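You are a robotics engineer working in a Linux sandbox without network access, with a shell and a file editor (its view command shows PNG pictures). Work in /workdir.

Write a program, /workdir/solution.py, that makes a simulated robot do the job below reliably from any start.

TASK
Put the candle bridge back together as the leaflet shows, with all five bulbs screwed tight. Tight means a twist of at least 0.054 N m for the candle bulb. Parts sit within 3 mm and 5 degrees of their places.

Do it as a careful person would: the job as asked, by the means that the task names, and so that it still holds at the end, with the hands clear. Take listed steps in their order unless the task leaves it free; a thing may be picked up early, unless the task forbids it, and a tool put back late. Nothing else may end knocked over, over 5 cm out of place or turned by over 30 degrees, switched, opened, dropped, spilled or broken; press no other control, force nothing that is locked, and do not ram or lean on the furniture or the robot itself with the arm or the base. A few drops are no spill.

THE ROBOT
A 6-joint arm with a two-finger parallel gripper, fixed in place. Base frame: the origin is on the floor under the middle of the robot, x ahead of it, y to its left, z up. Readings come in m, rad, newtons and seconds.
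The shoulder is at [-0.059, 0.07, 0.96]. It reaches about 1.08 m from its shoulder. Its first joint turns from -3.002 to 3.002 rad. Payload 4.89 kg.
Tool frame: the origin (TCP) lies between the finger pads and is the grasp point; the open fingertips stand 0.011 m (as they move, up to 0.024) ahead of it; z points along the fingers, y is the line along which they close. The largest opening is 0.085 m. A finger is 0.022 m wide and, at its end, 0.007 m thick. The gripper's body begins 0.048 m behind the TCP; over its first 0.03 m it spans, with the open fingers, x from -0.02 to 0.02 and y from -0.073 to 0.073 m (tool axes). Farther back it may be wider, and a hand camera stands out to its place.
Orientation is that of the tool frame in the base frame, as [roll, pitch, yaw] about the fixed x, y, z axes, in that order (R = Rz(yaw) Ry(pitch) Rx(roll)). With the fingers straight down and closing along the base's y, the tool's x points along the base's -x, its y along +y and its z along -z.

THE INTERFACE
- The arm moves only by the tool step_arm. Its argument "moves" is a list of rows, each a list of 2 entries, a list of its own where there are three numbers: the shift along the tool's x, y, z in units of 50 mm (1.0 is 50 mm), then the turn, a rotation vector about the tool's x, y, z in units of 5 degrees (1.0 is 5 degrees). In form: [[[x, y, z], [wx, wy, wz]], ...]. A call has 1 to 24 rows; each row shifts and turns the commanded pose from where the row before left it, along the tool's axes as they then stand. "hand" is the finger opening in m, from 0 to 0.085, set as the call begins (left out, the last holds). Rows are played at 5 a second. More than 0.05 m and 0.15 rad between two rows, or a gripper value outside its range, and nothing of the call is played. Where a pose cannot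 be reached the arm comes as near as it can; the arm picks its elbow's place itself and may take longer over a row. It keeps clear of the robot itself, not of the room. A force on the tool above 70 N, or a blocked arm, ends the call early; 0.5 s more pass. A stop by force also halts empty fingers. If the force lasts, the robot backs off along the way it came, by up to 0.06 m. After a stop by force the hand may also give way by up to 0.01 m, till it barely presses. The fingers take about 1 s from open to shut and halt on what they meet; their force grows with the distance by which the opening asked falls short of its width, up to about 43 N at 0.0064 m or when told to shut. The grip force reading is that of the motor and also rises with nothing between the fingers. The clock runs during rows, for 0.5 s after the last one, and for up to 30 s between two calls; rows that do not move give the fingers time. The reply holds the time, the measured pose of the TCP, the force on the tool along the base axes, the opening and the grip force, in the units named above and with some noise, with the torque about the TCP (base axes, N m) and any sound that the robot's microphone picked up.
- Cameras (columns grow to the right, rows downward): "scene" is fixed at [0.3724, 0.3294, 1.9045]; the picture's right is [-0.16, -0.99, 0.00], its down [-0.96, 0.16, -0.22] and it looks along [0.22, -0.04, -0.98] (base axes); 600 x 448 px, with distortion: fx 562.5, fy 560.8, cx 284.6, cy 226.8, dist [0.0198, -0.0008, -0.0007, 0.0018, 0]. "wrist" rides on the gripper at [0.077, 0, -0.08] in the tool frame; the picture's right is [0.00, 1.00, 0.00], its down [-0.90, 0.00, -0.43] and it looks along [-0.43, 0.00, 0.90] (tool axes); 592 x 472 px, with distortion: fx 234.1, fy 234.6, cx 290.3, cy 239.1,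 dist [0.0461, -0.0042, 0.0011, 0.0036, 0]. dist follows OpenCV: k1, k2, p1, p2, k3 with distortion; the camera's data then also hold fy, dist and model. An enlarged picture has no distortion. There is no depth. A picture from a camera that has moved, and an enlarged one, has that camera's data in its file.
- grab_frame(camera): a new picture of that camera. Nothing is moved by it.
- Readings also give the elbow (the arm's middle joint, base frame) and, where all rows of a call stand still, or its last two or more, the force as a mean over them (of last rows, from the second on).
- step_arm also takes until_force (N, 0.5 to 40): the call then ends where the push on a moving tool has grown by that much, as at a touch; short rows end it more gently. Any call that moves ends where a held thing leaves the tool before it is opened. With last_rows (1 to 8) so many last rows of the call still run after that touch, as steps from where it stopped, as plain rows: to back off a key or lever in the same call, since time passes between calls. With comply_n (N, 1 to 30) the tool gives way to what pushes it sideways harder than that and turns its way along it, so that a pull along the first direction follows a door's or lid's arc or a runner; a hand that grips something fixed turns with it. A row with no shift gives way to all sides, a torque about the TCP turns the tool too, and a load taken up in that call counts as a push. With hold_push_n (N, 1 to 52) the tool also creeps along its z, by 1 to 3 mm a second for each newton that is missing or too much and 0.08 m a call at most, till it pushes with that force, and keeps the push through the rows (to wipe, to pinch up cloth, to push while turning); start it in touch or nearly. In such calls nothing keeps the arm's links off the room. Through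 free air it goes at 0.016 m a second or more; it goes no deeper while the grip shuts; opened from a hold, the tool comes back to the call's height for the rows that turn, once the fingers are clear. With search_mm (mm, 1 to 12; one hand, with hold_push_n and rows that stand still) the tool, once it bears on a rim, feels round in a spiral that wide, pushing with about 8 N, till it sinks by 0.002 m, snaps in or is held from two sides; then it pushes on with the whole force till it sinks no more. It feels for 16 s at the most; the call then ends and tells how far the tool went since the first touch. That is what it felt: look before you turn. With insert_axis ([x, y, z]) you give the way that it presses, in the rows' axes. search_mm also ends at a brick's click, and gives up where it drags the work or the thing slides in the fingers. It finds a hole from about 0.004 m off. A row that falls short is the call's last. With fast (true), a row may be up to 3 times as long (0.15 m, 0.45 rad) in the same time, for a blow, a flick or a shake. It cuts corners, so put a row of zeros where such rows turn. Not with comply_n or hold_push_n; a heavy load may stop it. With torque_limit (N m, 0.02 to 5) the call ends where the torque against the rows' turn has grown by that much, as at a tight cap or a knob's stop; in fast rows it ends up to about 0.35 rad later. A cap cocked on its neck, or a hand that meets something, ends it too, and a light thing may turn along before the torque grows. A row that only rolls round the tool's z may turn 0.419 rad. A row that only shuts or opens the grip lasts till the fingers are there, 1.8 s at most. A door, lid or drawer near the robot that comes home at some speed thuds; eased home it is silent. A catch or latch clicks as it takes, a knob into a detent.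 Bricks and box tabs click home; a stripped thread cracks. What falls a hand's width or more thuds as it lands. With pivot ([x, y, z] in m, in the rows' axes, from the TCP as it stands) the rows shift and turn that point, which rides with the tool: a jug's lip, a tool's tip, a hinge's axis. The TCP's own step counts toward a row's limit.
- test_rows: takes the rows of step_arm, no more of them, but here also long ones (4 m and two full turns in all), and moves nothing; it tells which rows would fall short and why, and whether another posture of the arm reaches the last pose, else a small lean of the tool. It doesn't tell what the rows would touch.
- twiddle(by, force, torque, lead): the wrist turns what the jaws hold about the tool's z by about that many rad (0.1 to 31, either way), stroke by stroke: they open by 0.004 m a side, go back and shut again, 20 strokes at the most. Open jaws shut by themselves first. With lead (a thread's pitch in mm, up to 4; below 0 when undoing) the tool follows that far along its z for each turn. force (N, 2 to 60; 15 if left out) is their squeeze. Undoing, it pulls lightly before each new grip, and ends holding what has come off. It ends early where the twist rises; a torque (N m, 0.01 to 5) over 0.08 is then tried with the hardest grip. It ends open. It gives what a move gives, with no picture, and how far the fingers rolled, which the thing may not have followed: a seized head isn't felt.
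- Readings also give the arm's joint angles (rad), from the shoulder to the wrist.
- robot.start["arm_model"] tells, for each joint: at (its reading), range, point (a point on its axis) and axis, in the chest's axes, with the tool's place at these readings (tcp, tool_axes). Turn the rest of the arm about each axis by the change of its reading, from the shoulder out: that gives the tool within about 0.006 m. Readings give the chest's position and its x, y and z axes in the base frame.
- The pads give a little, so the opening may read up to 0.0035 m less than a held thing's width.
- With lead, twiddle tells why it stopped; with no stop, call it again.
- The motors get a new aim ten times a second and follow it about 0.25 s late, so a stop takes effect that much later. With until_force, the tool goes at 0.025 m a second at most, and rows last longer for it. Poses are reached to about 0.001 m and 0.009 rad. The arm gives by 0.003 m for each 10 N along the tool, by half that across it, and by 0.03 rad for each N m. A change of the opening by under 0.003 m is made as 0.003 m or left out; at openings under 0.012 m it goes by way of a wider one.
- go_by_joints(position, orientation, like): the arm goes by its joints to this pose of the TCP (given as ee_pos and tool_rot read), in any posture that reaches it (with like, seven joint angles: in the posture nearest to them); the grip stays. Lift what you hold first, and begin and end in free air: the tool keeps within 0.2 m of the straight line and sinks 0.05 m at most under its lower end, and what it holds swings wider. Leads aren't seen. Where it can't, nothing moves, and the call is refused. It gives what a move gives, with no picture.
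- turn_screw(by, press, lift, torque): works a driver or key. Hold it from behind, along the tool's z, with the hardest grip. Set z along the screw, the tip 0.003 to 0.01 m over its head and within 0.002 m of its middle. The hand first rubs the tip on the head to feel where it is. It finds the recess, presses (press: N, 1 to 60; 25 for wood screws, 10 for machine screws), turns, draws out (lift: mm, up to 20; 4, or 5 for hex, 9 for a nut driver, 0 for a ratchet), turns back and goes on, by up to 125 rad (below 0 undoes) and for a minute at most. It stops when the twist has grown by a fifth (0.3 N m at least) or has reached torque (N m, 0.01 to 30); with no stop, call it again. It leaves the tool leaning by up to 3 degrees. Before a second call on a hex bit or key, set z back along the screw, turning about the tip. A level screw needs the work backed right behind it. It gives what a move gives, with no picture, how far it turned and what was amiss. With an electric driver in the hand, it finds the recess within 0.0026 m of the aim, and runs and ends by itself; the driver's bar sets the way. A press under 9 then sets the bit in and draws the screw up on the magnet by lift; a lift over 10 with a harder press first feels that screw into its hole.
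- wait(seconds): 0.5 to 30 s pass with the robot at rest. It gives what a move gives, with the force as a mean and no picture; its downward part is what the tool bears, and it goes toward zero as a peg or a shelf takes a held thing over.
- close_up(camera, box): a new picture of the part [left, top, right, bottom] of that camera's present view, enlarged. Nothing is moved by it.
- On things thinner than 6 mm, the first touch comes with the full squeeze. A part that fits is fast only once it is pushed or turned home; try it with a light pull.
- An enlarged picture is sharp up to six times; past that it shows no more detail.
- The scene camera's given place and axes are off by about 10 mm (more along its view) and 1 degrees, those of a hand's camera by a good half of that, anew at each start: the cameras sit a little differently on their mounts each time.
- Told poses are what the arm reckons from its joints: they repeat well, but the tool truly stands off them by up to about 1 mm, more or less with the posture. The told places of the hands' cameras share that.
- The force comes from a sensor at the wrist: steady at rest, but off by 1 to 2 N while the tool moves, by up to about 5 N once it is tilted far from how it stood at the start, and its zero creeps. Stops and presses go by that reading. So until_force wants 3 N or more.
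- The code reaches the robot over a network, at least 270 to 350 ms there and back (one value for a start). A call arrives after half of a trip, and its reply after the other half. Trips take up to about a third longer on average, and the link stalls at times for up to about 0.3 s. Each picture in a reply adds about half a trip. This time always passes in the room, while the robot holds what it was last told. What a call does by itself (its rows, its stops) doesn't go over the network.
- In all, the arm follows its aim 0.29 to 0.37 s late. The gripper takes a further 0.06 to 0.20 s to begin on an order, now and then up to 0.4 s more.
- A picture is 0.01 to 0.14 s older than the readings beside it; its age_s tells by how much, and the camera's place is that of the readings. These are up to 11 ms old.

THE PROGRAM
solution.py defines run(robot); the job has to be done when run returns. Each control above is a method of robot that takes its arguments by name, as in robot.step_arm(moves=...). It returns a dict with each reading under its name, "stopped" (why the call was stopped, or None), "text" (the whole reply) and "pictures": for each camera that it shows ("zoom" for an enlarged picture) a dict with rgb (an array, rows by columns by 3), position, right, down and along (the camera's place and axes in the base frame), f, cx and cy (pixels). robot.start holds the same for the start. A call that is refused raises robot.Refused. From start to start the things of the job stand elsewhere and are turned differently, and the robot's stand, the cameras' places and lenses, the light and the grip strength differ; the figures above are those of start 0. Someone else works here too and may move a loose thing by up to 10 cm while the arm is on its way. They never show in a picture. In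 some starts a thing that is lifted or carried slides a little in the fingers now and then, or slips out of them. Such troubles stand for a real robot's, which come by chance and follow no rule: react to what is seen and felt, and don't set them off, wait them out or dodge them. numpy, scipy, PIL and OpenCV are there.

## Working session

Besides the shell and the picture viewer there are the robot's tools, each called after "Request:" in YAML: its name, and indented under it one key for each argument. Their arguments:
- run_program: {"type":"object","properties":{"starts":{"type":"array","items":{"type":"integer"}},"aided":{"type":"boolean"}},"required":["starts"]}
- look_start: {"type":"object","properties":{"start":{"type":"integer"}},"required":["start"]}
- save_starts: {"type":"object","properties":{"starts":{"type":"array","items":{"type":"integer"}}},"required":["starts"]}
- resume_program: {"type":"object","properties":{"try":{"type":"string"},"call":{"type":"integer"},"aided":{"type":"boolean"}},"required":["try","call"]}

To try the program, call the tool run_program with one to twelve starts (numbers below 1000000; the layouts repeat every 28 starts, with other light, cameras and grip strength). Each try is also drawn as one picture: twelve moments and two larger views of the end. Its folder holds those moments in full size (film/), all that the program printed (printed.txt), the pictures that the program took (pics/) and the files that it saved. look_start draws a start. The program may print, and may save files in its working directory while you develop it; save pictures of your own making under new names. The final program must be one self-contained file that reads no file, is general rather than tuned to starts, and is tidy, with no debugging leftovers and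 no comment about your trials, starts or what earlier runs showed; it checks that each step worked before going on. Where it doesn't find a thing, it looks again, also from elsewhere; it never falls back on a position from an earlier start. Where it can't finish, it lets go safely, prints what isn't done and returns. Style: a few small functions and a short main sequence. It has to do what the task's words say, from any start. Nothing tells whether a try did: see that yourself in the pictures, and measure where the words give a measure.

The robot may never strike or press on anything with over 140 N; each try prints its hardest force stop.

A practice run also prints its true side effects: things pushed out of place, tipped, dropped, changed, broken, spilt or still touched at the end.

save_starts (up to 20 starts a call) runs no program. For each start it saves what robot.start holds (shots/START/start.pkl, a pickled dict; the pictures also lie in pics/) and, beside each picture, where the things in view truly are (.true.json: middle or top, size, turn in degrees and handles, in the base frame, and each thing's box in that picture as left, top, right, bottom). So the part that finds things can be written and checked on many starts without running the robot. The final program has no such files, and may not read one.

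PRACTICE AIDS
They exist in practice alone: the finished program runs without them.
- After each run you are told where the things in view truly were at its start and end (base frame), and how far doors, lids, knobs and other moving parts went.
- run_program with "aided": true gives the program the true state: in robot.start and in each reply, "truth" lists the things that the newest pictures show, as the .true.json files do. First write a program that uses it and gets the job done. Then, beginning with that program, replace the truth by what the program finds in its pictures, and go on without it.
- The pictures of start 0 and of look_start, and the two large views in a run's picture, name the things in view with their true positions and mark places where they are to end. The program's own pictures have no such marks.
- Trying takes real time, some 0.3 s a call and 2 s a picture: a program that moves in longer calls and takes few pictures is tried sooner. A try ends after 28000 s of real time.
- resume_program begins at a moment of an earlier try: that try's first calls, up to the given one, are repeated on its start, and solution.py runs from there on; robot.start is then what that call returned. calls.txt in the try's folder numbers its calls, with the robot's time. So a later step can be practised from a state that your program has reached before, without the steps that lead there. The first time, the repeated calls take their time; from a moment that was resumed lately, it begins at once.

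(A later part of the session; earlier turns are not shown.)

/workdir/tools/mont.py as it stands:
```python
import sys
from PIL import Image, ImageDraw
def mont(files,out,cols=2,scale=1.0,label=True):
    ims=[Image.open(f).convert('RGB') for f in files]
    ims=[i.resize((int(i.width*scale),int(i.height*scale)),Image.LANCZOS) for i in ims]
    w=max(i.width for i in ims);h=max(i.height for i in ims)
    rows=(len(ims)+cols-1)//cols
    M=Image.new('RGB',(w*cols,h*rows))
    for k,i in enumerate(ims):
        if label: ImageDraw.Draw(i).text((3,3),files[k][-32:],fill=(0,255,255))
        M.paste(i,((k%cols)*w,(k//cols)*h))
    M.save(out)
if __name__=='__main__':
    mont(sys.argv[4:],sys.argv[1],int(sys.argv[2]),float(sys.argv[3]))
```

Request:
run_program:
  starts: [0,1,2,3,4,5,6,7,8,9,10,11]

```text
start 0: the program ran to its end; ended at 17 s after 16 calls; force stops 0; side effects: none; picture: runs/011_start0/film.png
truly, at the start (base frame, m): candle bridge middle [0.726, 0.238, 0.821], turned -85.0 degrees; drip ring middle [0.851, 0.568, 0.746], turned 28.0 degrees; candle sleeve middle [0.551, 0.391, 0.77], turned -150.0 degrees; drip ring middle [0.552, 0.653, 0.746], turned 87.0 degrees; candle sleeve middle [0.645, 0.502, 0.782], turned -72.0 degrees; drip ring middle [0.843, 0.456, 0.746], turned -101.0 degrees; candle sleeve middle [0.632, 0.648, 0.77], turned -111.0 degrees; drip ring middle [0.814, 0.668, 0.746], turned -153.0 degrees; candle sleeve middle [0.556, 0.448, 0.782], turned -62.0 degrees; drip ring middle [0.765, 0.485, 0.758], turned -90.0 degrees; candle sleeve middle [0.563, 0.325, 0.77], turned -100.0 degrees; fir tree middle [0.582, 0.229, 0.777], turned -32.0 degrees; toadstool middle [0.508, 0.161, 0.768], turned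 -94.0 degrees; fir tree middle [0.848, 0.117, 0.777], turned 10.0 degrees; candle bulb middle [0.641, -0.155, 0.748], turned -179.0 degrees; candle bulb middle [0.649, 0.134, 0.747], turned 100.0 degrees
truly, at the end (base frame, m): candle bridge middle [0.726, 0.238, 0.821], turned -85.0 degrees; drip ring middle [0.851, 0.568, 0.746], turned 28.0 degrees; candle sleeve middle [0.551, 0.391, 0.77], turned -150.0 degrees; drip ring middle [0.552, 0.653, 0.746], turned 87.0 degrees; candle sleeve middle [0.645, 0.502, 0.782], turned -72.0 degrees; drip ring middle [0.843, 0.456, 0.746], turned -101.0 degrees; candle sleeve middle [0.632, 0.648, 0.77], turned -111.0 degrees; drip ring middle [0.814, 0.668, 0.746], turned -153.0 degrees; candle sleeve middle [0.556, 0.448, 0.782], turned -62.0 degrees; drip ring middle [0.765, 0.485, 0.758], turned -90.0 degrees; candle sleeve middle [0.563, 0.325, 0.77], turned -100.0 degrees; fir tree middle [0.582, 0.229, 0.777], turned -32.0 degrees; toadstool middle [0.508, 0.161, 0.768], turned -94.0 degrees; fir tree middle [0.848, 0.117, 0.777], turned 10.0 degrees; candle bulb middle [0.641, -0.155, 0.748], turned -179.0 degrees; candle bulb middle [0.649, 0.134, 0.747], turned 100.0 degrees
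(476, 592, 3) 397.5 8710 13

start 1: the program ran to its end; ended at 14 s after 16 calls; force stops 0; side effects: none; picture: runs/011_start1/film.png
truly, at the start (base frame, m): candle bridge middle [0.584, 0.247, 0.821], turned -88.0 degrees; drip ring middle [0.554, 0.591, 0.758], turned -42.0 degrees; candle sleeve middle [0.377, 0.459, 0.77], turned 116.0 degrees; drip ring middle [0.688, 0.61, 0.752], turned 127.0 degrees; candle sleeve middle [0.72, 0.528, 0.77], turned -48.0 degrees; drip ring middle [0.709, 0.332, 0.746], turned -135.0 degrees; candle sleeve middle [0.757, 0.498, 0.77], turned 176.0 degrees; drip ring middle [0.456, 0.284, 0.746], turned 47.0 degrees; candle sleeve middle [0.398, 0.36, 0.77], turned 160.0 degrees; drip ring middle [0.446, 0.715, 0.746], turned -123.0 degrees; candle sleeve middle [0.458, 0.658, 0.77], turned 180.0 degrees; fir tree middle [0.459, 0.108, 0.777], turned -110.0 degrees; toadstool middle [0.416, -0.157, 0.754], turned -169.0 degrees; fir tree middle [0.687, 0.239, 0.777], turned 66.0 degrees; candle bulb middle [0.45, 0.2, 0.748], turned -107.0 degrees; candle bulb middle [0.695, -0.118, 0.748], turned 103.0 degrees
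truly, at the end (base frame, m): candle bridge middle [0.584, 0.247, 0.821], turned -88.0 degrees; drip ring middle [0.554, 0.591, 0.758], turned -42.0 degrees; candle sleeve middle [0.377, 0.459, 0.77], turned 116.0 degrees; drip ring middle [0.688, 0.61, 0.752], turned 127.0 degrees; candle sleeve middle [0.72, 0.528, 0.77], turned -48.0 degrees; drip ring middle [0.709, 0.332, 0.746], turned -135.0 degrees; candle sleeve middle [0.757, 0.498, 0.77], turned 176.0 degrees; drip ring middle [0.456, 0.284, 0.746], turned 47.0 degrees; candle sleeve middle [0.398, 0.36, 0.77], turned 160.0 degrees; drip ring middle [0.446, 0.715, 0.746], turned -123.0 degrees; candle sleeve middle [0.458, 0.658, 0.77], turned 180.0 degrees; fir tree middle [0.459, 0.108, 0.777], turned -110.0 degrees; toadstool middle [0.416, -0.157, 0.754], turned -169.0 degrees; fir tree middle [0.687, 0.239, 0.777], turned 66.0 degrees; candle bulb middle [0.45, 0.2, 0.748], turned -107.0 degrees; candle bulb middle [0.695, -0.118, 0.748], turned 103.0 degrees
(476, 592, 3) 397.5 8729 12

start 2: the program ran to its end; ended at 15 s after 16 calls; force stops 0; side effects: none; picture: runs/011_start2/film.png
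truly, at the start (base frame, m): candle bridge middle [0.691, 0.179, 0.821], turned -91.0 degrees; drip ring middle [0.684, 0.642, 0.746], turned 133.0 degrees; candle sleeve middle [0.759, 0.583, 0.77], turned -47.0 degrees; drip ring middle [0.853, 0.462, 0.746], turned 17.0 degrees; candle sleeve middle [0.503, 0.207, 0.77], turned 159.0 degrees; drip ring middle [0.617, 0.403, 0.758], turned -37.0 degrees; candle sleeve middle [0.788, 0.356, 0.77], turned -151.0 degrees; drip ring middle [0.579, 0.236, 0.746], turned -133.0 degrees; candle sleeve middle [0.811, 0.543, 0.77], turned 50.0 degrees; drip ring middle [0.554, 0.316, 0.746], turned 65.0 degrees; candle sleeve middle [0.844, 0.366, 0.77], turned 161.0 degrees; fir tree middle [0.514, 0.063, 0.777], turned 151.0 degrees; toadstool middle [0.828, 0.008, 0.768], turned -22.0 degrees; fir tree middle [0.844, -0.14, 0.777], turned -114.0 degrees; candle bulb middle [0.497, -0.167, 0.748], turned -100.0 degrees; candle bulb middle [0.604, 0.02, 0.748], turned -139.0 degrees
truly, at the end (base frame, m): candle bridge middle [0.691, 0.179, 0.821], turned -91.0 degrees; drip ring middle [0.684, 0.642, 0.746], turned 133.0 degrees; candle sleeve middle [0.759, 0.583, 0.77], turned -47.0 degrees; drip ring middle [0.853, 0.462, 0.746], turned 17.0 degrees; candle sleeve middle [0.503, 0.207, 0.77], turned 159.0 degrees; drip ring middle [0.617, 0.403, 0.758], turned -37.0 degrees; candle sleeve middle [0.788, 0.356, 0.77], turned -151.0 degrees; drip ring middle [0.579, 0.236, 0.746], turned -133.0 degrees; candle sleeve middle [0.811, 0.543, 0.77], turned 50.0 degrees; drip ring middle [0.554, 0.316, 0.746], turned 65.0 degrees; candle sleeve middle [0.844, 0.366, 0.77], turned 161.0 degrees; fir tree middle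 [0.514, 0.063, 0.777], turned 151.0 degrees; toadstool middle [0.828, 0.008, 0.768], turned -22.0 degrees; fir tree middle [0.844, -0.14, 0.777], turned -114.0 degrees; candle bulb middle [0.604, 0.02, 0.748], turned -139.0 degrees; candle bulb middle [0.85, -0.042, 0.748], turned 99.0 degrees
(476, 592, 3) 397.5 8712 13

start 3: the program ran to its end; ended at 16 s after 16 calls; force stops 0; side effects: none; picture: runs/011_start3/film.png
truly, at the start (base frame, m): candle bridge middle [0.67, 0.206, 0.821], turned -88.0 degrees; drip ring middle [0.547, 0.17, 0.746], turned 114.0 degrees; candle sleeve middle [0.564, 0.292, 0.77], turned -124.0 degrees; drip ring middle [0.46, 0.591, 0.746], turned -142.0 degrees; candle sleeve middle [0.727, 0.626, 0.77], turned 47.0 degrees; drip ring middle [0.809, 0.364, 0.746], turned 129.0 degrees; candle sleeve middle [0.461, 0.531, 0.77], turned -120.0 degrees; drip ring middle [0.5, 0.307, 0.746], turned -6.0 degrees; candle sleeve middle [0.688, 0.641, 0.77], turned 36.0 degrees; drip ring middle [0.808, 0.165, 0.746], turned 81.0 degrees; candle sleeve middle [0.497, 0.48, 0.77], turned -28.0 degrees; fir tree middle [0.696, -0.169, 0.764], turned 63.0 degrees; toadstool middle [0.511, 0.073, 0.768], turned 63.0 degrees; fir tree middle [0.854, 0.084, 0.777], turned 46.0 degrees; candle bulb middle [0.651, -0.163, 0.748], turned -49.0 degrees; candle bulb middle [0.82, -0.146, 0.748], turned 72.0 degrees
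truly, at the end (base frame, m): candle bridge middle [0.67, 0.206, 0.821], turned -88.0 degrees; drip ring middle [0.547, 0.17, 0.746], turned 114.0 degrees; candle sleeve middle [0.564, 0.292, 0.77], turned -124.0 degrees; drip ring middle [0.46, 0.591, 0.746], turned -142.0 degrees; candle sleeve middle [0.727, 0.626, 0.77], turned 47.0 degrees; drip ring middle [0.809, 0.364, 0.746], turned 129.0 degrees; candle sleeve middle [0.461, 0.531, 0.77], turned -120.0 degrees; drip ring middle [0.5, 0.307, 0.746], turned -6.0 degrees; candle sleeve middle [0.688, 0.641, 0.77], turned 36.0 degrees; drip ring middle [0.808, 0.165, 0.746], turned 81.0 degrees; candle sleeve middle [0.497, 0.48, 0.77], turned -28.0 degrees; fir tree middle [0.696, -0.169, 0.764], turned 63.0 degrees; toadstool middle [0.511, 0.073, 0.768], turned 63.0 degrees; fir tree middle [0.854, 0.084, 0.777], turned 46.0 degrees; candle bulb middle [0.651, -0.163, 0.748], turned -49.0 degrees; candle bulb middle [0.82, -0.146, 0.748], turned 72.0 degrees
(476, 592, 3) 397.5 8732 14

start 4: the program ran to its end; ended at 15 s after 16 calls; force stops 0; side effects: none; picture: runs/011_start4/film.png
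truly, at the start (base frame, m): candle bridge middle [0.657, 0.16, 0.821], turned -91.0 degrees; drip ring middle [0.436, 0.169, 0.746], turned 137.0 degrees; candle sleeve middle [0.553, 0.422, 0.782], turned -138.0 degrees; drip ring middle [0.532, 0.231, 0.746], turned 98.0 degrees; candle sleeve middle [0.513, 0.437, 0.782], turned -129.0 degrees; drip ring middle [0.603, 0.603, 0.746], turned 168.0 degrees; candle sleeve middle [0.566, 0.301, 0.77], turned -56.0 degrees; drip ring middle [0.502, 0.589, 0.746], turned -57.0 degrees; candle sleeve middle [0.629, 0.368, 0.77], turned 28.0 degrees; drip ring middle [0.713, 0.588, 0.746], turned 149.0 degrees; candle sleeve middle [0.503, 0.361, 0.77], turned 10.0 degrees; fir tree middle [0.465, -0.165, 0.777], turned 107.0 degrees; toadstool middle [0.552, -0.002, 0.768], turned 118.0 degrees; fir tree middle [0.554, 0.067, 0.777], turned -31.0 degrees; candle bulb middle [0.427, 0.055, 0.748], turned 159.0 degrees; candle bulb middle [0.421, 0.008, 0.748], turned -34.0 degrees
truly, at the end (base frame, m): candle bridge middle [0.657, 0.16, 0.821], turned -91.0 degrees; drip ring middle [0.436, 0.169, 0.746], turned 137.0 degrees; candle sleeve middle [0.553, 0.422, 0.782], turned -138.0 degrees; drip ring middle [0.532, 0.231, 0.746], turned 98.0 degrees; candle sleeve middle [0.513, 0.437, 0.782], turned -129.0 degrees; drip ring middle [0.603, 0.603, 0.746], turned 168.0 degrees; candle sleeve middle [0.566, 0.301, 0.77], turned -56.0 degrees; drip ring middle [0.502, 0.589, 0.746], turned -57.0 degrees; candle sleeve middle [0.629, 0.368, 0.77], turned 28.0 degrees; drip ring middle [0.713, 0.588, 0.746], turned 149.0 degrees; candle sleeve middle [0.503, 0.361, 0.77], turned 10.0 degrees; fir tree middle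 [0.465, -0.165, 0.777], turned 107.0 degrees; toadstool middle [0.552, -0.002, 0.768], turned 118.0 degrees; fir tree middle [0.554, 0.067, 0.777], turned -31.0 degrees; candle bulb middle [0.427, 0.055, 0.748], turned 159.0 degrees; candle bulb middle [0.421, 0.008, 0.748], turned -34.0 degrees
(476, 592, 3) 397.5 8729 13

start 5: the program ran to its end; ended at 15 s after 16 calls; force stops 0; side effects: none; picture: runs/011_start5/film.png
truly, at the start (base frame, m): candle bridge middle [0.694, 0.259, 0.821], turned -93.0 degrees; drip ring middle [0.837, 0.703, 0.746], turned 20.0 degrees; candle sleeve middle [0.49, 0.537, 0.77], turned 35.0 degrees; drip ring middle [0.492, 0.381, 0.746], turned 125.0 degrees; candle sleeve middle [0.551, 0.402, 0.77], turned -75.0 degrees; drip ring middle [0.617, 0.702, 0.746], turned 172.0 degrees; candle sleeve middle [0.81, 0.512, 0.77], turned 154.0 degrees; drip ring middle [0.818, 0.421, 0.746], turned 107.0 degrees; candle sleeve middle [0.508, 0.47, 0.77], turned 154.0 degrees; drip ring middle [0.708, 0.679, 0.746], turned -167.0 degrees; candle sleeve middle [0.64, 0.484, 0.77], turned 39.0 degrees; fir tree middle [0.5, -0.102, 0.777], turned 15.0 degrees; toadstool middle [0.516, 0.134, 0.768], turned -12.0 degrees; fir tree middle [0.94, 0.004, 0.777], turned 125.0 degrees; candle bulb middle [0.851, 0.044, 0.748], turned -109.0 degrees; candle bulb middle [0.543, -0.1, 0.748], turned -3.0 degrees
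truly, at the end (base frame, m): candle bridge middle [0.694, 0.259, 0.821], turned -93.0 degrees; drip ring middle [0.837, 0.703, 0.746], turned 20.0 degrees; candle sleeve middle [0.49, 0.537, 0.77], turned 35.0 degrees; drip ring middle [0.492, 0.381, 0.746], turned 125.0 degrees; candle sleeve middle [0.551, 0.402, 0.77], turned -75.0 degrees; drip ring middle [0.617, 0.702, 0.746], turned 172.0 degrees; candle sleeve middle [0.81, 0.512, 0.77], turned 154.0 degrees; drip ring middle [0.818, 0.421, 0.746], turned 107.0 degrees; candle sleeve middle [0.508, 0.47, 0.77], turned 154.0 degrees; drip ring middle [0.708, 0.679, 0.746], turned -167.0 degrees; candle sleeve middle [0.64, 0.484, 0.77], turned 39.0 degrees; fir tree middle [0.5, -0.102, 0.777], turned 15.0 degrees; toadstool middle [0.516, 0.134, 0.768], turned -12.0 degrees; fir tree middle [0.94, 0.004, 0.777], turned 125.0 degrees; candle bulb middle [0.851, 0.044, 0.748], turned -109.0 degrees; candle bulb middle [0.543, -0.1, 0.748], turned -3.0 degrees
(476, 592, 3) 397.5 8689 14

start 6: the program ran to its end; ended at 17 s after 16 calls; force stops 0; side effects: none; picture: runs/011_start6/film.png
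truly, at the start (base frame, m): candle bridge middle [0.645, 0.099, 0.821], turned -171.0 degrees; drip ring middle [0.855, 0.512, 0.746], turned -100.0 degrees; candle sleeve middle [0.793, 0.338, 0.77], turned -170.0 degrees; drip ring middle [0.709, 0.599, 0.746], turned 132.0 degrees; candle sleeve middle [0.711, 0.287, 0.77], turned 163.0 degrees; drip ring middle [0.714, 0.381, 0.752], turned 42.0 degrees; candle sleeve middle [0.76, 0.315, 0.77], turned -100.0 degrees; drip ring middle [0.495, 0.327, 0.746], turned -109.0 degrees; candle sleeve middle [0.86, 0.415, 0.77], turned -81.0 degrees; drip ring middle [0.53, 0.236, 0.746], turned -93.0 degrees; candle sleeve middle [0.639, 0.284, 0.77], turned 144.0 degrees; fir tree middle [0.495, -0.073, 0.777], turned -102.0 degrees; toadstool middle [0.942, -0.107, 0.754], turned -80.0 degrees; fir tree middle [0.715, -0.191, 0.777], turned 154.0 degrees; candle bulb middle [0.473, -0.177, 0.748], turned -11.0 degrees; candle bulb middle [0.484, -0.028, 0.748], turned -65.0 degrees
truly, at the end (base frame, m): candle bridge middle [0.645, 0.099, 0.821], turned -171.0 degrees; drip ring middle [0.855, 0.512, 0.746], turned -100.0 degrees; candle sleeve middle [0.793, 0.338, 0.77], turned -170.0 degrees; drip ring middle [0.709, 0.599, 0.746], turned 132.0 degrees; candle sleeve middle [0.711, 0.287, 0.77], turned 163.0 degrees; drip ring middle [0.714, 0.381, 0.752], turned 42.0 degrees; candle sleeve middle [0.76, 0.315, 0.77], turned -100.0 degrees; drip ring middle [0.495, 0.327, 0.746], turned -109.0 degrees; candle sleeve middle [0.86, 0.415, 0.77], turned -81.0 degrees; drip ring middle [0.53, 0.236, 0.746], turned -93.0 degrees; candle sleeve middle [0.639, 0.284, 0.77], turned 144.0 degrees; fir tree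 middle [0.495, -0.073, 0.777], turned -102.0 degrees; toadstool middle [0.942, -0.107, 0.754], turned -80.0 degrees; fir tree middle [0.715, -0.191, 0.777], turned 154.0 degrees; candle bulb middle [0.473, -0.177, 0.748], turned -11.0 degrees; candle bulb middle [0.484, -0.028, 0.748], turned -65.0 degrees
(476, 592, 3) 397.5 8736 13

start 7: the program ran to its end; ended at 14 s after 16 calls; force stops 0; side effects: none; picture: runs/011_start7/film.png
truly, at the start (base frame, m): candle bridge middle [0.75, 0.273, 0.821], turned -92.0 degrees; drip ring middle [0.609, 0.44, 0.746], turned -176.0 degrees; candle sleeve middle [0.589, 0.662, 0.77], turned 112.0 degrees; drip ring middle [0.522, 0.372, 0.746], turned -24.0 degrees; candle sleeve middle [0.618, 0.549, 0.782], turned -101.0 degrees; drip ring middle [0.882, 0.671, 0.746], turned -9.0 degrees; candle sleeve middle [0.503, 0.488, 0.77], turned 146.0 degrees; drip ring middle [0.616, 0.335, 0.746], turned 29.0 degrees; candle sleeve middle [0.685, 0.48, 0.77], turned -166.0 degrees; drip ring middle [0.849, 0.517, 0.746], turned -14.0 degrees; candle sleeve middle [0.535, 0.665, 0.77], turned 15.0 degrees; fir tree middle [0.645, 0.11, 0.777], turned -99.0 degrees; toadstool middle [0.481, 0.102, 0.768], turned -104.0 degrees; fir tree middle [0.512, 0.213, 0.777], turned 97.0 degrees; candle bulb middle [0.635, 0.183, 0.748], turned 11.0 degrees; candle bulb middle [0.593, 0.185, 0.748], turned 20.0 degrees
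truly, at the end (base frame, m): candle bridge middle [0.75, 0.273, 0.821], turned -92.0 degrees; drip ring middle [0.609, 0.44, 0.746], turned -176.0 degrees; candle sleeve middle [0.589, 0.662, 0.77], turned 112.0 degrees; drip ring middle [0.522, 0.372, 0.746], turned -24.0 degrees; candle sleeve middle [0.618, 0.549, 0.782], turned -101.0 degrees; drip ring middle [0.882, 0.671, 0.746], turned -9.0 degrees; candle sleeve middle [0.503, 0.488, 0.77], turned 146.0 degrees; drip ring middle [0.616, 0.335, 0.746], turned 29.0 degrees; candle sleeve middle [0.685, 0.48, 0.77], turned -166.0 degrees; drip ring middle [0.849, 0.517, 0.746], turned -14.0 degrees; candle sleeve middle [0.535, 0.665, 0.77], turned 15.0 degrees; fir tree middle [0.645, 0.11, 0.777], turned -99.0 degrees; toadstool middle [0.481, 0.102, 0.768], turned -104.0 degrees; fir tree middle [0.512, 0.213, 0.777], turned 97.0 degrees; candle bulb middle [0.635, 0.183, 0.748], turned 11.0 degrees; candle bulb middle [0.593, 0.185, 0.748], turned 20.0 degrees
(476, 592, 3) 397.5 8687 14

start 8: the program ran to its end; ended at 15 s after 16 calls; force stops 0; side effects: none; picture: runs/011_start8/film.png
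truly, at the start (base frame, m): candle bridge middle [0.595, 0.315, 0.821], turned -87.0 degrees; drip ring middle [0.772, 0.579, 0.746], turned -173.0 degrees; candle sleeve middle [0.49, 0.356, 0.77], turned 5.0 degrees; drip ring middle [0.427, 0.506, 0.746], turned -110.0 degrees; candle sleeve middle [0.731, 0.509, 0.77], turned -72.0 degrees; drip ring middle [0.708, 0.391, 0.746], turned -156.0 degrees; candle sleeve middle [0.483, 0.411, 0.77], turned 32.0 degrees; drip ring middle [0.648, 0.752, 0.746], turned 158.0 degrees; candle sleeve middle [0.716, 0.731, 0.77], turned 176.0 degrees; drip ring middle [0.674, 0.555, 0.758], turned -136.0 degrees; candle sleeve middle [0.564, 0.717, 0.77], turned 114.0 degrees; fir tree middle [0.426, 0.251, 0.777], turned 160.0 degrees; toadstool middle [0.49, 0.213, 0.768], turned 88.0 degrees; fir tree middle [0.732, 0.079, 0.777], turned 146.0 degrees; candle bulb middle [0.689, 0.25, 0.748], turned -62.0 degrees; candle bulb middle [0.374, 0.128, 0.748], turned 119.0 degrees
truly, at the end (base frame, m): candle bridge middle [0.595, 0.315, 0.821], turned -87.0 degrees; drip ring middle [0.772, 0.579, 0.746], turned -173.0 degrees; candle sleeve middle [0.49, 0.356, 0.77], turned 5.0 degrees; drip ring middle [0.427, 0.506, 0.746], turned -110.0 degrees; candle sleeve middle [0.731, 0.509, 0.77], turned -72.0 degrees; drip ring middle [0.708, 0.391, 0.746], turned -156.0 degrees; candle sleeve middle [0.483, 0.411, 0.77], turned 32.0 degrees; drip ring middle [0.648, 0.752, 0.746], turned 158.0 degrees; candle sleeve middle [0.716, 0.731, 0.77], turned 176.0 degrees; drip ring middle [0.674, 0.555, 0.758], turned -136.0 degrees; candle sleeve middle [0.564, 0.717, 0.77], turned 114.0 degrees; fir tree middle [0.426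, 0.251, 0.777], turned 160.0 degrees; toadstool middle [0.49, 0.213, 0.768], turned 88.0 degrees; fir tree middle [0.732, 0.079, 0.777], turned 146.0 degrees; candle bulb middle [0.689, 0.22, 0.748], turned 116.0 degrees; candle bulb middle [0.403, 0.173, 0.748], turned 54.0 degrees
(476, 592, 3) 397.5 8688 14

start 9: the program ran to its end; ended at 14 s after 16 calls; force stops 0; side effects: none; picture: runs/011_start9/film.png
truly, at the start (base frame, m): candle bridge middle [0.605, 0.28, 0.821], turned -90.0 degrees; drip ring middle [0.388, 0.523, 0.746], turned 93.0 degrees; candle sleeve middle [0.571, 0.697, 0.77], turned 32.0 degrees; drip ring middle [0.77, 0.606, 0.746], turned -170.0 degrees; candle sleeve middle [0.583, 0.599, 0.782], turned 126.0 degrees; drip ring middle [0.707, 0.329, 0.746], turned 145.0 degrees; candle sleeve middle [0.729, 0.472, 0.77], turned -57.0 degrees; drip ring middle [0.635, 0.584, 0.758], turned 115.0 degrees; candle sleeve middle [0.382, 0.451, 0.77], turned -26.0 degrees; drip ring middle [0.467, 0.281, 0.746], turned -72.0 degrees; candle sleeve middle [0.504, 0.458, 0.749], turned 4.0 degrees; fir tree middle [0.783, 0.042, 0.755], turned -91.0 degrees; toadstool middle [0.483, 0.172, 0.768], turned -103.0 degrees; fir tree middle [0.637, -0.117, 0.764], turned 40.0 degrees; candle bulb middle [0.702, 0.18, 0.748], turned -129.0 degrees; candle bulb middle [0.488, 0.239, 0.748], turned -94.0 degrees
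truly, at the end (base frame, m): candle bridge middle [0.605, 0.28, 0.821], turned -90.0 degrees; drip ring middle [0.388, 0.523, 0.746], turned 93.0 degrees; candle sleeve middle [0.571, 0.697, 0.77], turned 32.0 degrees; drip ring middle [0.77, 0.606, 0.746], turned -170.0 degrees; candle sleeve middle [0.583, 0.599, 0.782], turned 126.0 degrees; drip ring middle [0.707, 0.329, 0.746], turned 145.0 degrees; candle sleeve middle [0.729, 0.472, 0.77], turned -57.0 degrees; drip ring middle [0.635, 0.584, 0.758], turned 115.0 degrees; candle sleeve middle [0.382, 0.451, 0.77], turned -26.0 degrees; drip ring middle [0.467, 0.281, 0.746], turned -72.0 degrees; candle sleeve middle [0.504, 0.458, 0.749], turned 4.0 degrees; fir tree middle [0.783, 0.042, 0.755], turned -91.0 degrees; toadstool middle [0.483, 0.172, 0.768], turned -103.0 degrees; fir tree middle [0.637, -0.117, 0.764], turned 40.0 degrees; candle bulb middle [0.702, 0.18, 0.748], turned -129.0 degrees; candle bulb middle [0.488, 0.239, 0.748], turned -94.0 degrees
(476, 592, 3) 397.5 8688 15

start 10: the program ran to its end; ended at 16 s after 16 calls; force stops 0; side effects: none; picture: runs/011_start10/film.png
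truly, at the start (base frame, m): candle bridge middle [0.608, 0.179, 0.821], turned -169.0 degrees; drip ring middle [0.547, 0.45, 0.746], turned 36.0 degrees; candle sleeve middle [0.631, 0.381, 0.77], turned 160.0 degrees; drip ring middle [0.856, 0.692, 0.746], turned -44.0 degrees; candle sleeve middle [0.778, 0.371, 0.77], turned 148.0 degrees; drip ring middle [0.882, 0.572, 0.746], turned 93.0 degrees; candle sleeve middle [0.57, 0.666, 0.77], turned -148.0 degrees; drip ring middle [0.491, 0.696, 0.746], turned 148.0 degrees; candle sleeve middle [0.617, 0.639, 0.782], turned 41.0 degrees; drip ring middle [0.809, 0.618, 0.746], turned -117.0 degrees; candle sleeve middle [0.792, 0.315, 0.77], turned -30.0 degrees; fir tree middle [0.515, -0.045, 0.787], turned -90.0 degrees; toadstool middle [0.436, -0.071, 0.768], turned 78.0 degrees; candle bulb middle [0.494, -0.099, 0.748], turned 165.0 degrees; candle bulb middle [0.415, -0.01, 0.748], turned -79.0 degrees; candle bulb middle [0.768, -0.035, 0.748], turned 97.0 degrees
truly, at the end (base frame, m): candle bridge middle [0.608, 0.179, 0.821], turned -169.0 degrees; drip ring middle [0.547, 0.45, 0.746], turned 36.0 degrees; candle sleeve middle [0.631, 0.381, 0.77], turned 160.0 degrees; drip ring middle [0.856, 0.692, 0.746], turned -44.0 degrees; candle sleeve middle [0.778, 0.371, 0.77], turned 148.0 degrees; drip ring middle [0.882, 0.572, 0.746], turned 93.0 degrees; candle sleeve middle [0.57, 0.666, 0.77], turned -148.0 degrees; drip ring middle [0.491, 0.696, 0.746], turned 148.0 degrees; candle sleeve middle [0.617, 0.639, 0.782], turned 41.0 degrees; drip ring middle [0.809, 0.618, 0.746], turned -117.0 degrees; candle sleeve middle [0.792, 0.315, 0.77], turned -30.0 degrees; fir tree middle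 [0.515, -0.045, 0.787], turned -90.0 degrees; toadstool middle [0.436, -0.071, 0.768], turned 78.0 degrees; fir tree middle [0.824, -0.006, 0.777], turned 12.0 degrees; candle bulb middle [0.494, -0.099, 0.748], turned 165.0 degrees; candle bulb middle [0.415, -0.01, 0.748], turned -79.0 degrees
(476, 592, 3) 397.5 8711 14

start 11: the program ran to its end; ended at 15 s after 16 calls; force stops 0; side effects: none; picture: runs/011_start11/film.png
truly, at the start (base frame, m): candle bridge middle [0.491, 0.244, 0.821], turned -115.0 degrees; drip ring middle [0.672, 0.192, 0.746], turned -174.0 degrees; candle sleeve middle [0.713, 0.582, 0.77], turned 43.0 degrees; drip ring middle [0.497, 0.721, 0.746], turned 90.0 degrees; candle sleeve middle [0.402, 0.539, 0.77], turned 9.0 degrees; drip ring middle [0.424, 0.632, 0.746], turned -58.0 degrees; candle sleeve middle [0.599, 0.548, 0.782], turned 135.0 degrees; drip ring middle [0.724, 0.649, 0.746], turned -105.0 degrees; candle sleeve middle [0.608, 0.653, 0.77], turned -122.0 degrees; drip ring middle [0.54, 0.654, 0.746], turned 173.0 degrees; candle sleeve middle [0.439, 0.515, 0.782], turned 6.0 degrees; fir tree middle [0.651, -0.167, 0.764], turned 1.0 degrees; toadstool middle [0.485, -0.152, 0.768], turned -91.0 degrees; fir tree middle [0.389, -0.125, 0.777], turned -173.0 degrees; candle bulb middle [0.556, 0.024, 0.748], turned -178.0 degrees; candle bulb middle [0.668, 0.107, 0.748], turned 112.0 degrees
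truly, at the end (base frame, m): candle bridge middle [0.491, 0.244, 0.821], turned -115.0 degrees; drip ring middle [0.672, 0.192, 0.746], turned -174.0 degrees; candle sleeve middle [0.713, 0.582, 0.77], turned 43.0 degrees; drip ring middle [0.497, 0.721, 0.746], turned 90.0 degrees; candle sleeve middle [0.402, 0.539, 0.77], turned 9.0 degrees; drip ring middle [0.424, 0.632, 0.746], turned -58.0 degrees; candle sleeve middle [0.599, 0.548, 0.782], turned 135.0 degrees; drip ring middle [0.724, 0.649, 0.746], turned -105.0 degrees; candle sleeve middle [0.608, 0.653, 0.77], turned -122.0 degrees; drip ring middle [0.54, 0.654, 0.746], turned 173.0 degrees; candle sleeve middle [0.439, 0.515, 0.782], turned 6.0 degrees; fir tree middle [0.651, -0.167, 0.764], turned 1.0 degrees; toadstool middle [0.485, -0.152, 0.768], turned -91.0 degrees; fir tree middle [0.389, -0.125, 0.777], turned -173.0 degrees; candle bulb middle [0.556, 0.024, 0.748], turned -178.0 degrees; candle bulb middle [0.668, 0.107, 0.748], turned 112.0 degrees
(476, 592, 3) 397.5 8710 11
```

```bash
cd /workdir; ls runs/011_start5/pics | head -30; P=runs/011_start5/pics; python3 tools/mont.py /tmp/a.png 3 1.0 $(ls $P/*.png | grep -v scene | tail -9)
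```

```text
000_scene.json
000_scene.png
000_wrist.json
000_wrist.png
003_wrist.json
003_wrist.png
004_zoom.json
004_zoom.png
005_zoom.json
005_zoom.png
007_scene.json
007_scene.png
009_wrist.json
009_wrist.png
010_zoom.json
010_zoom.png
011_zoom.json
011_zoom.png
012_scene.json
012_scene.png
014_wrist.json
014_wrist.png
015_zoom.json
015_zoom.png
016_zoom.json
016_zoom.png
017_scene.json
017_scene.png
```

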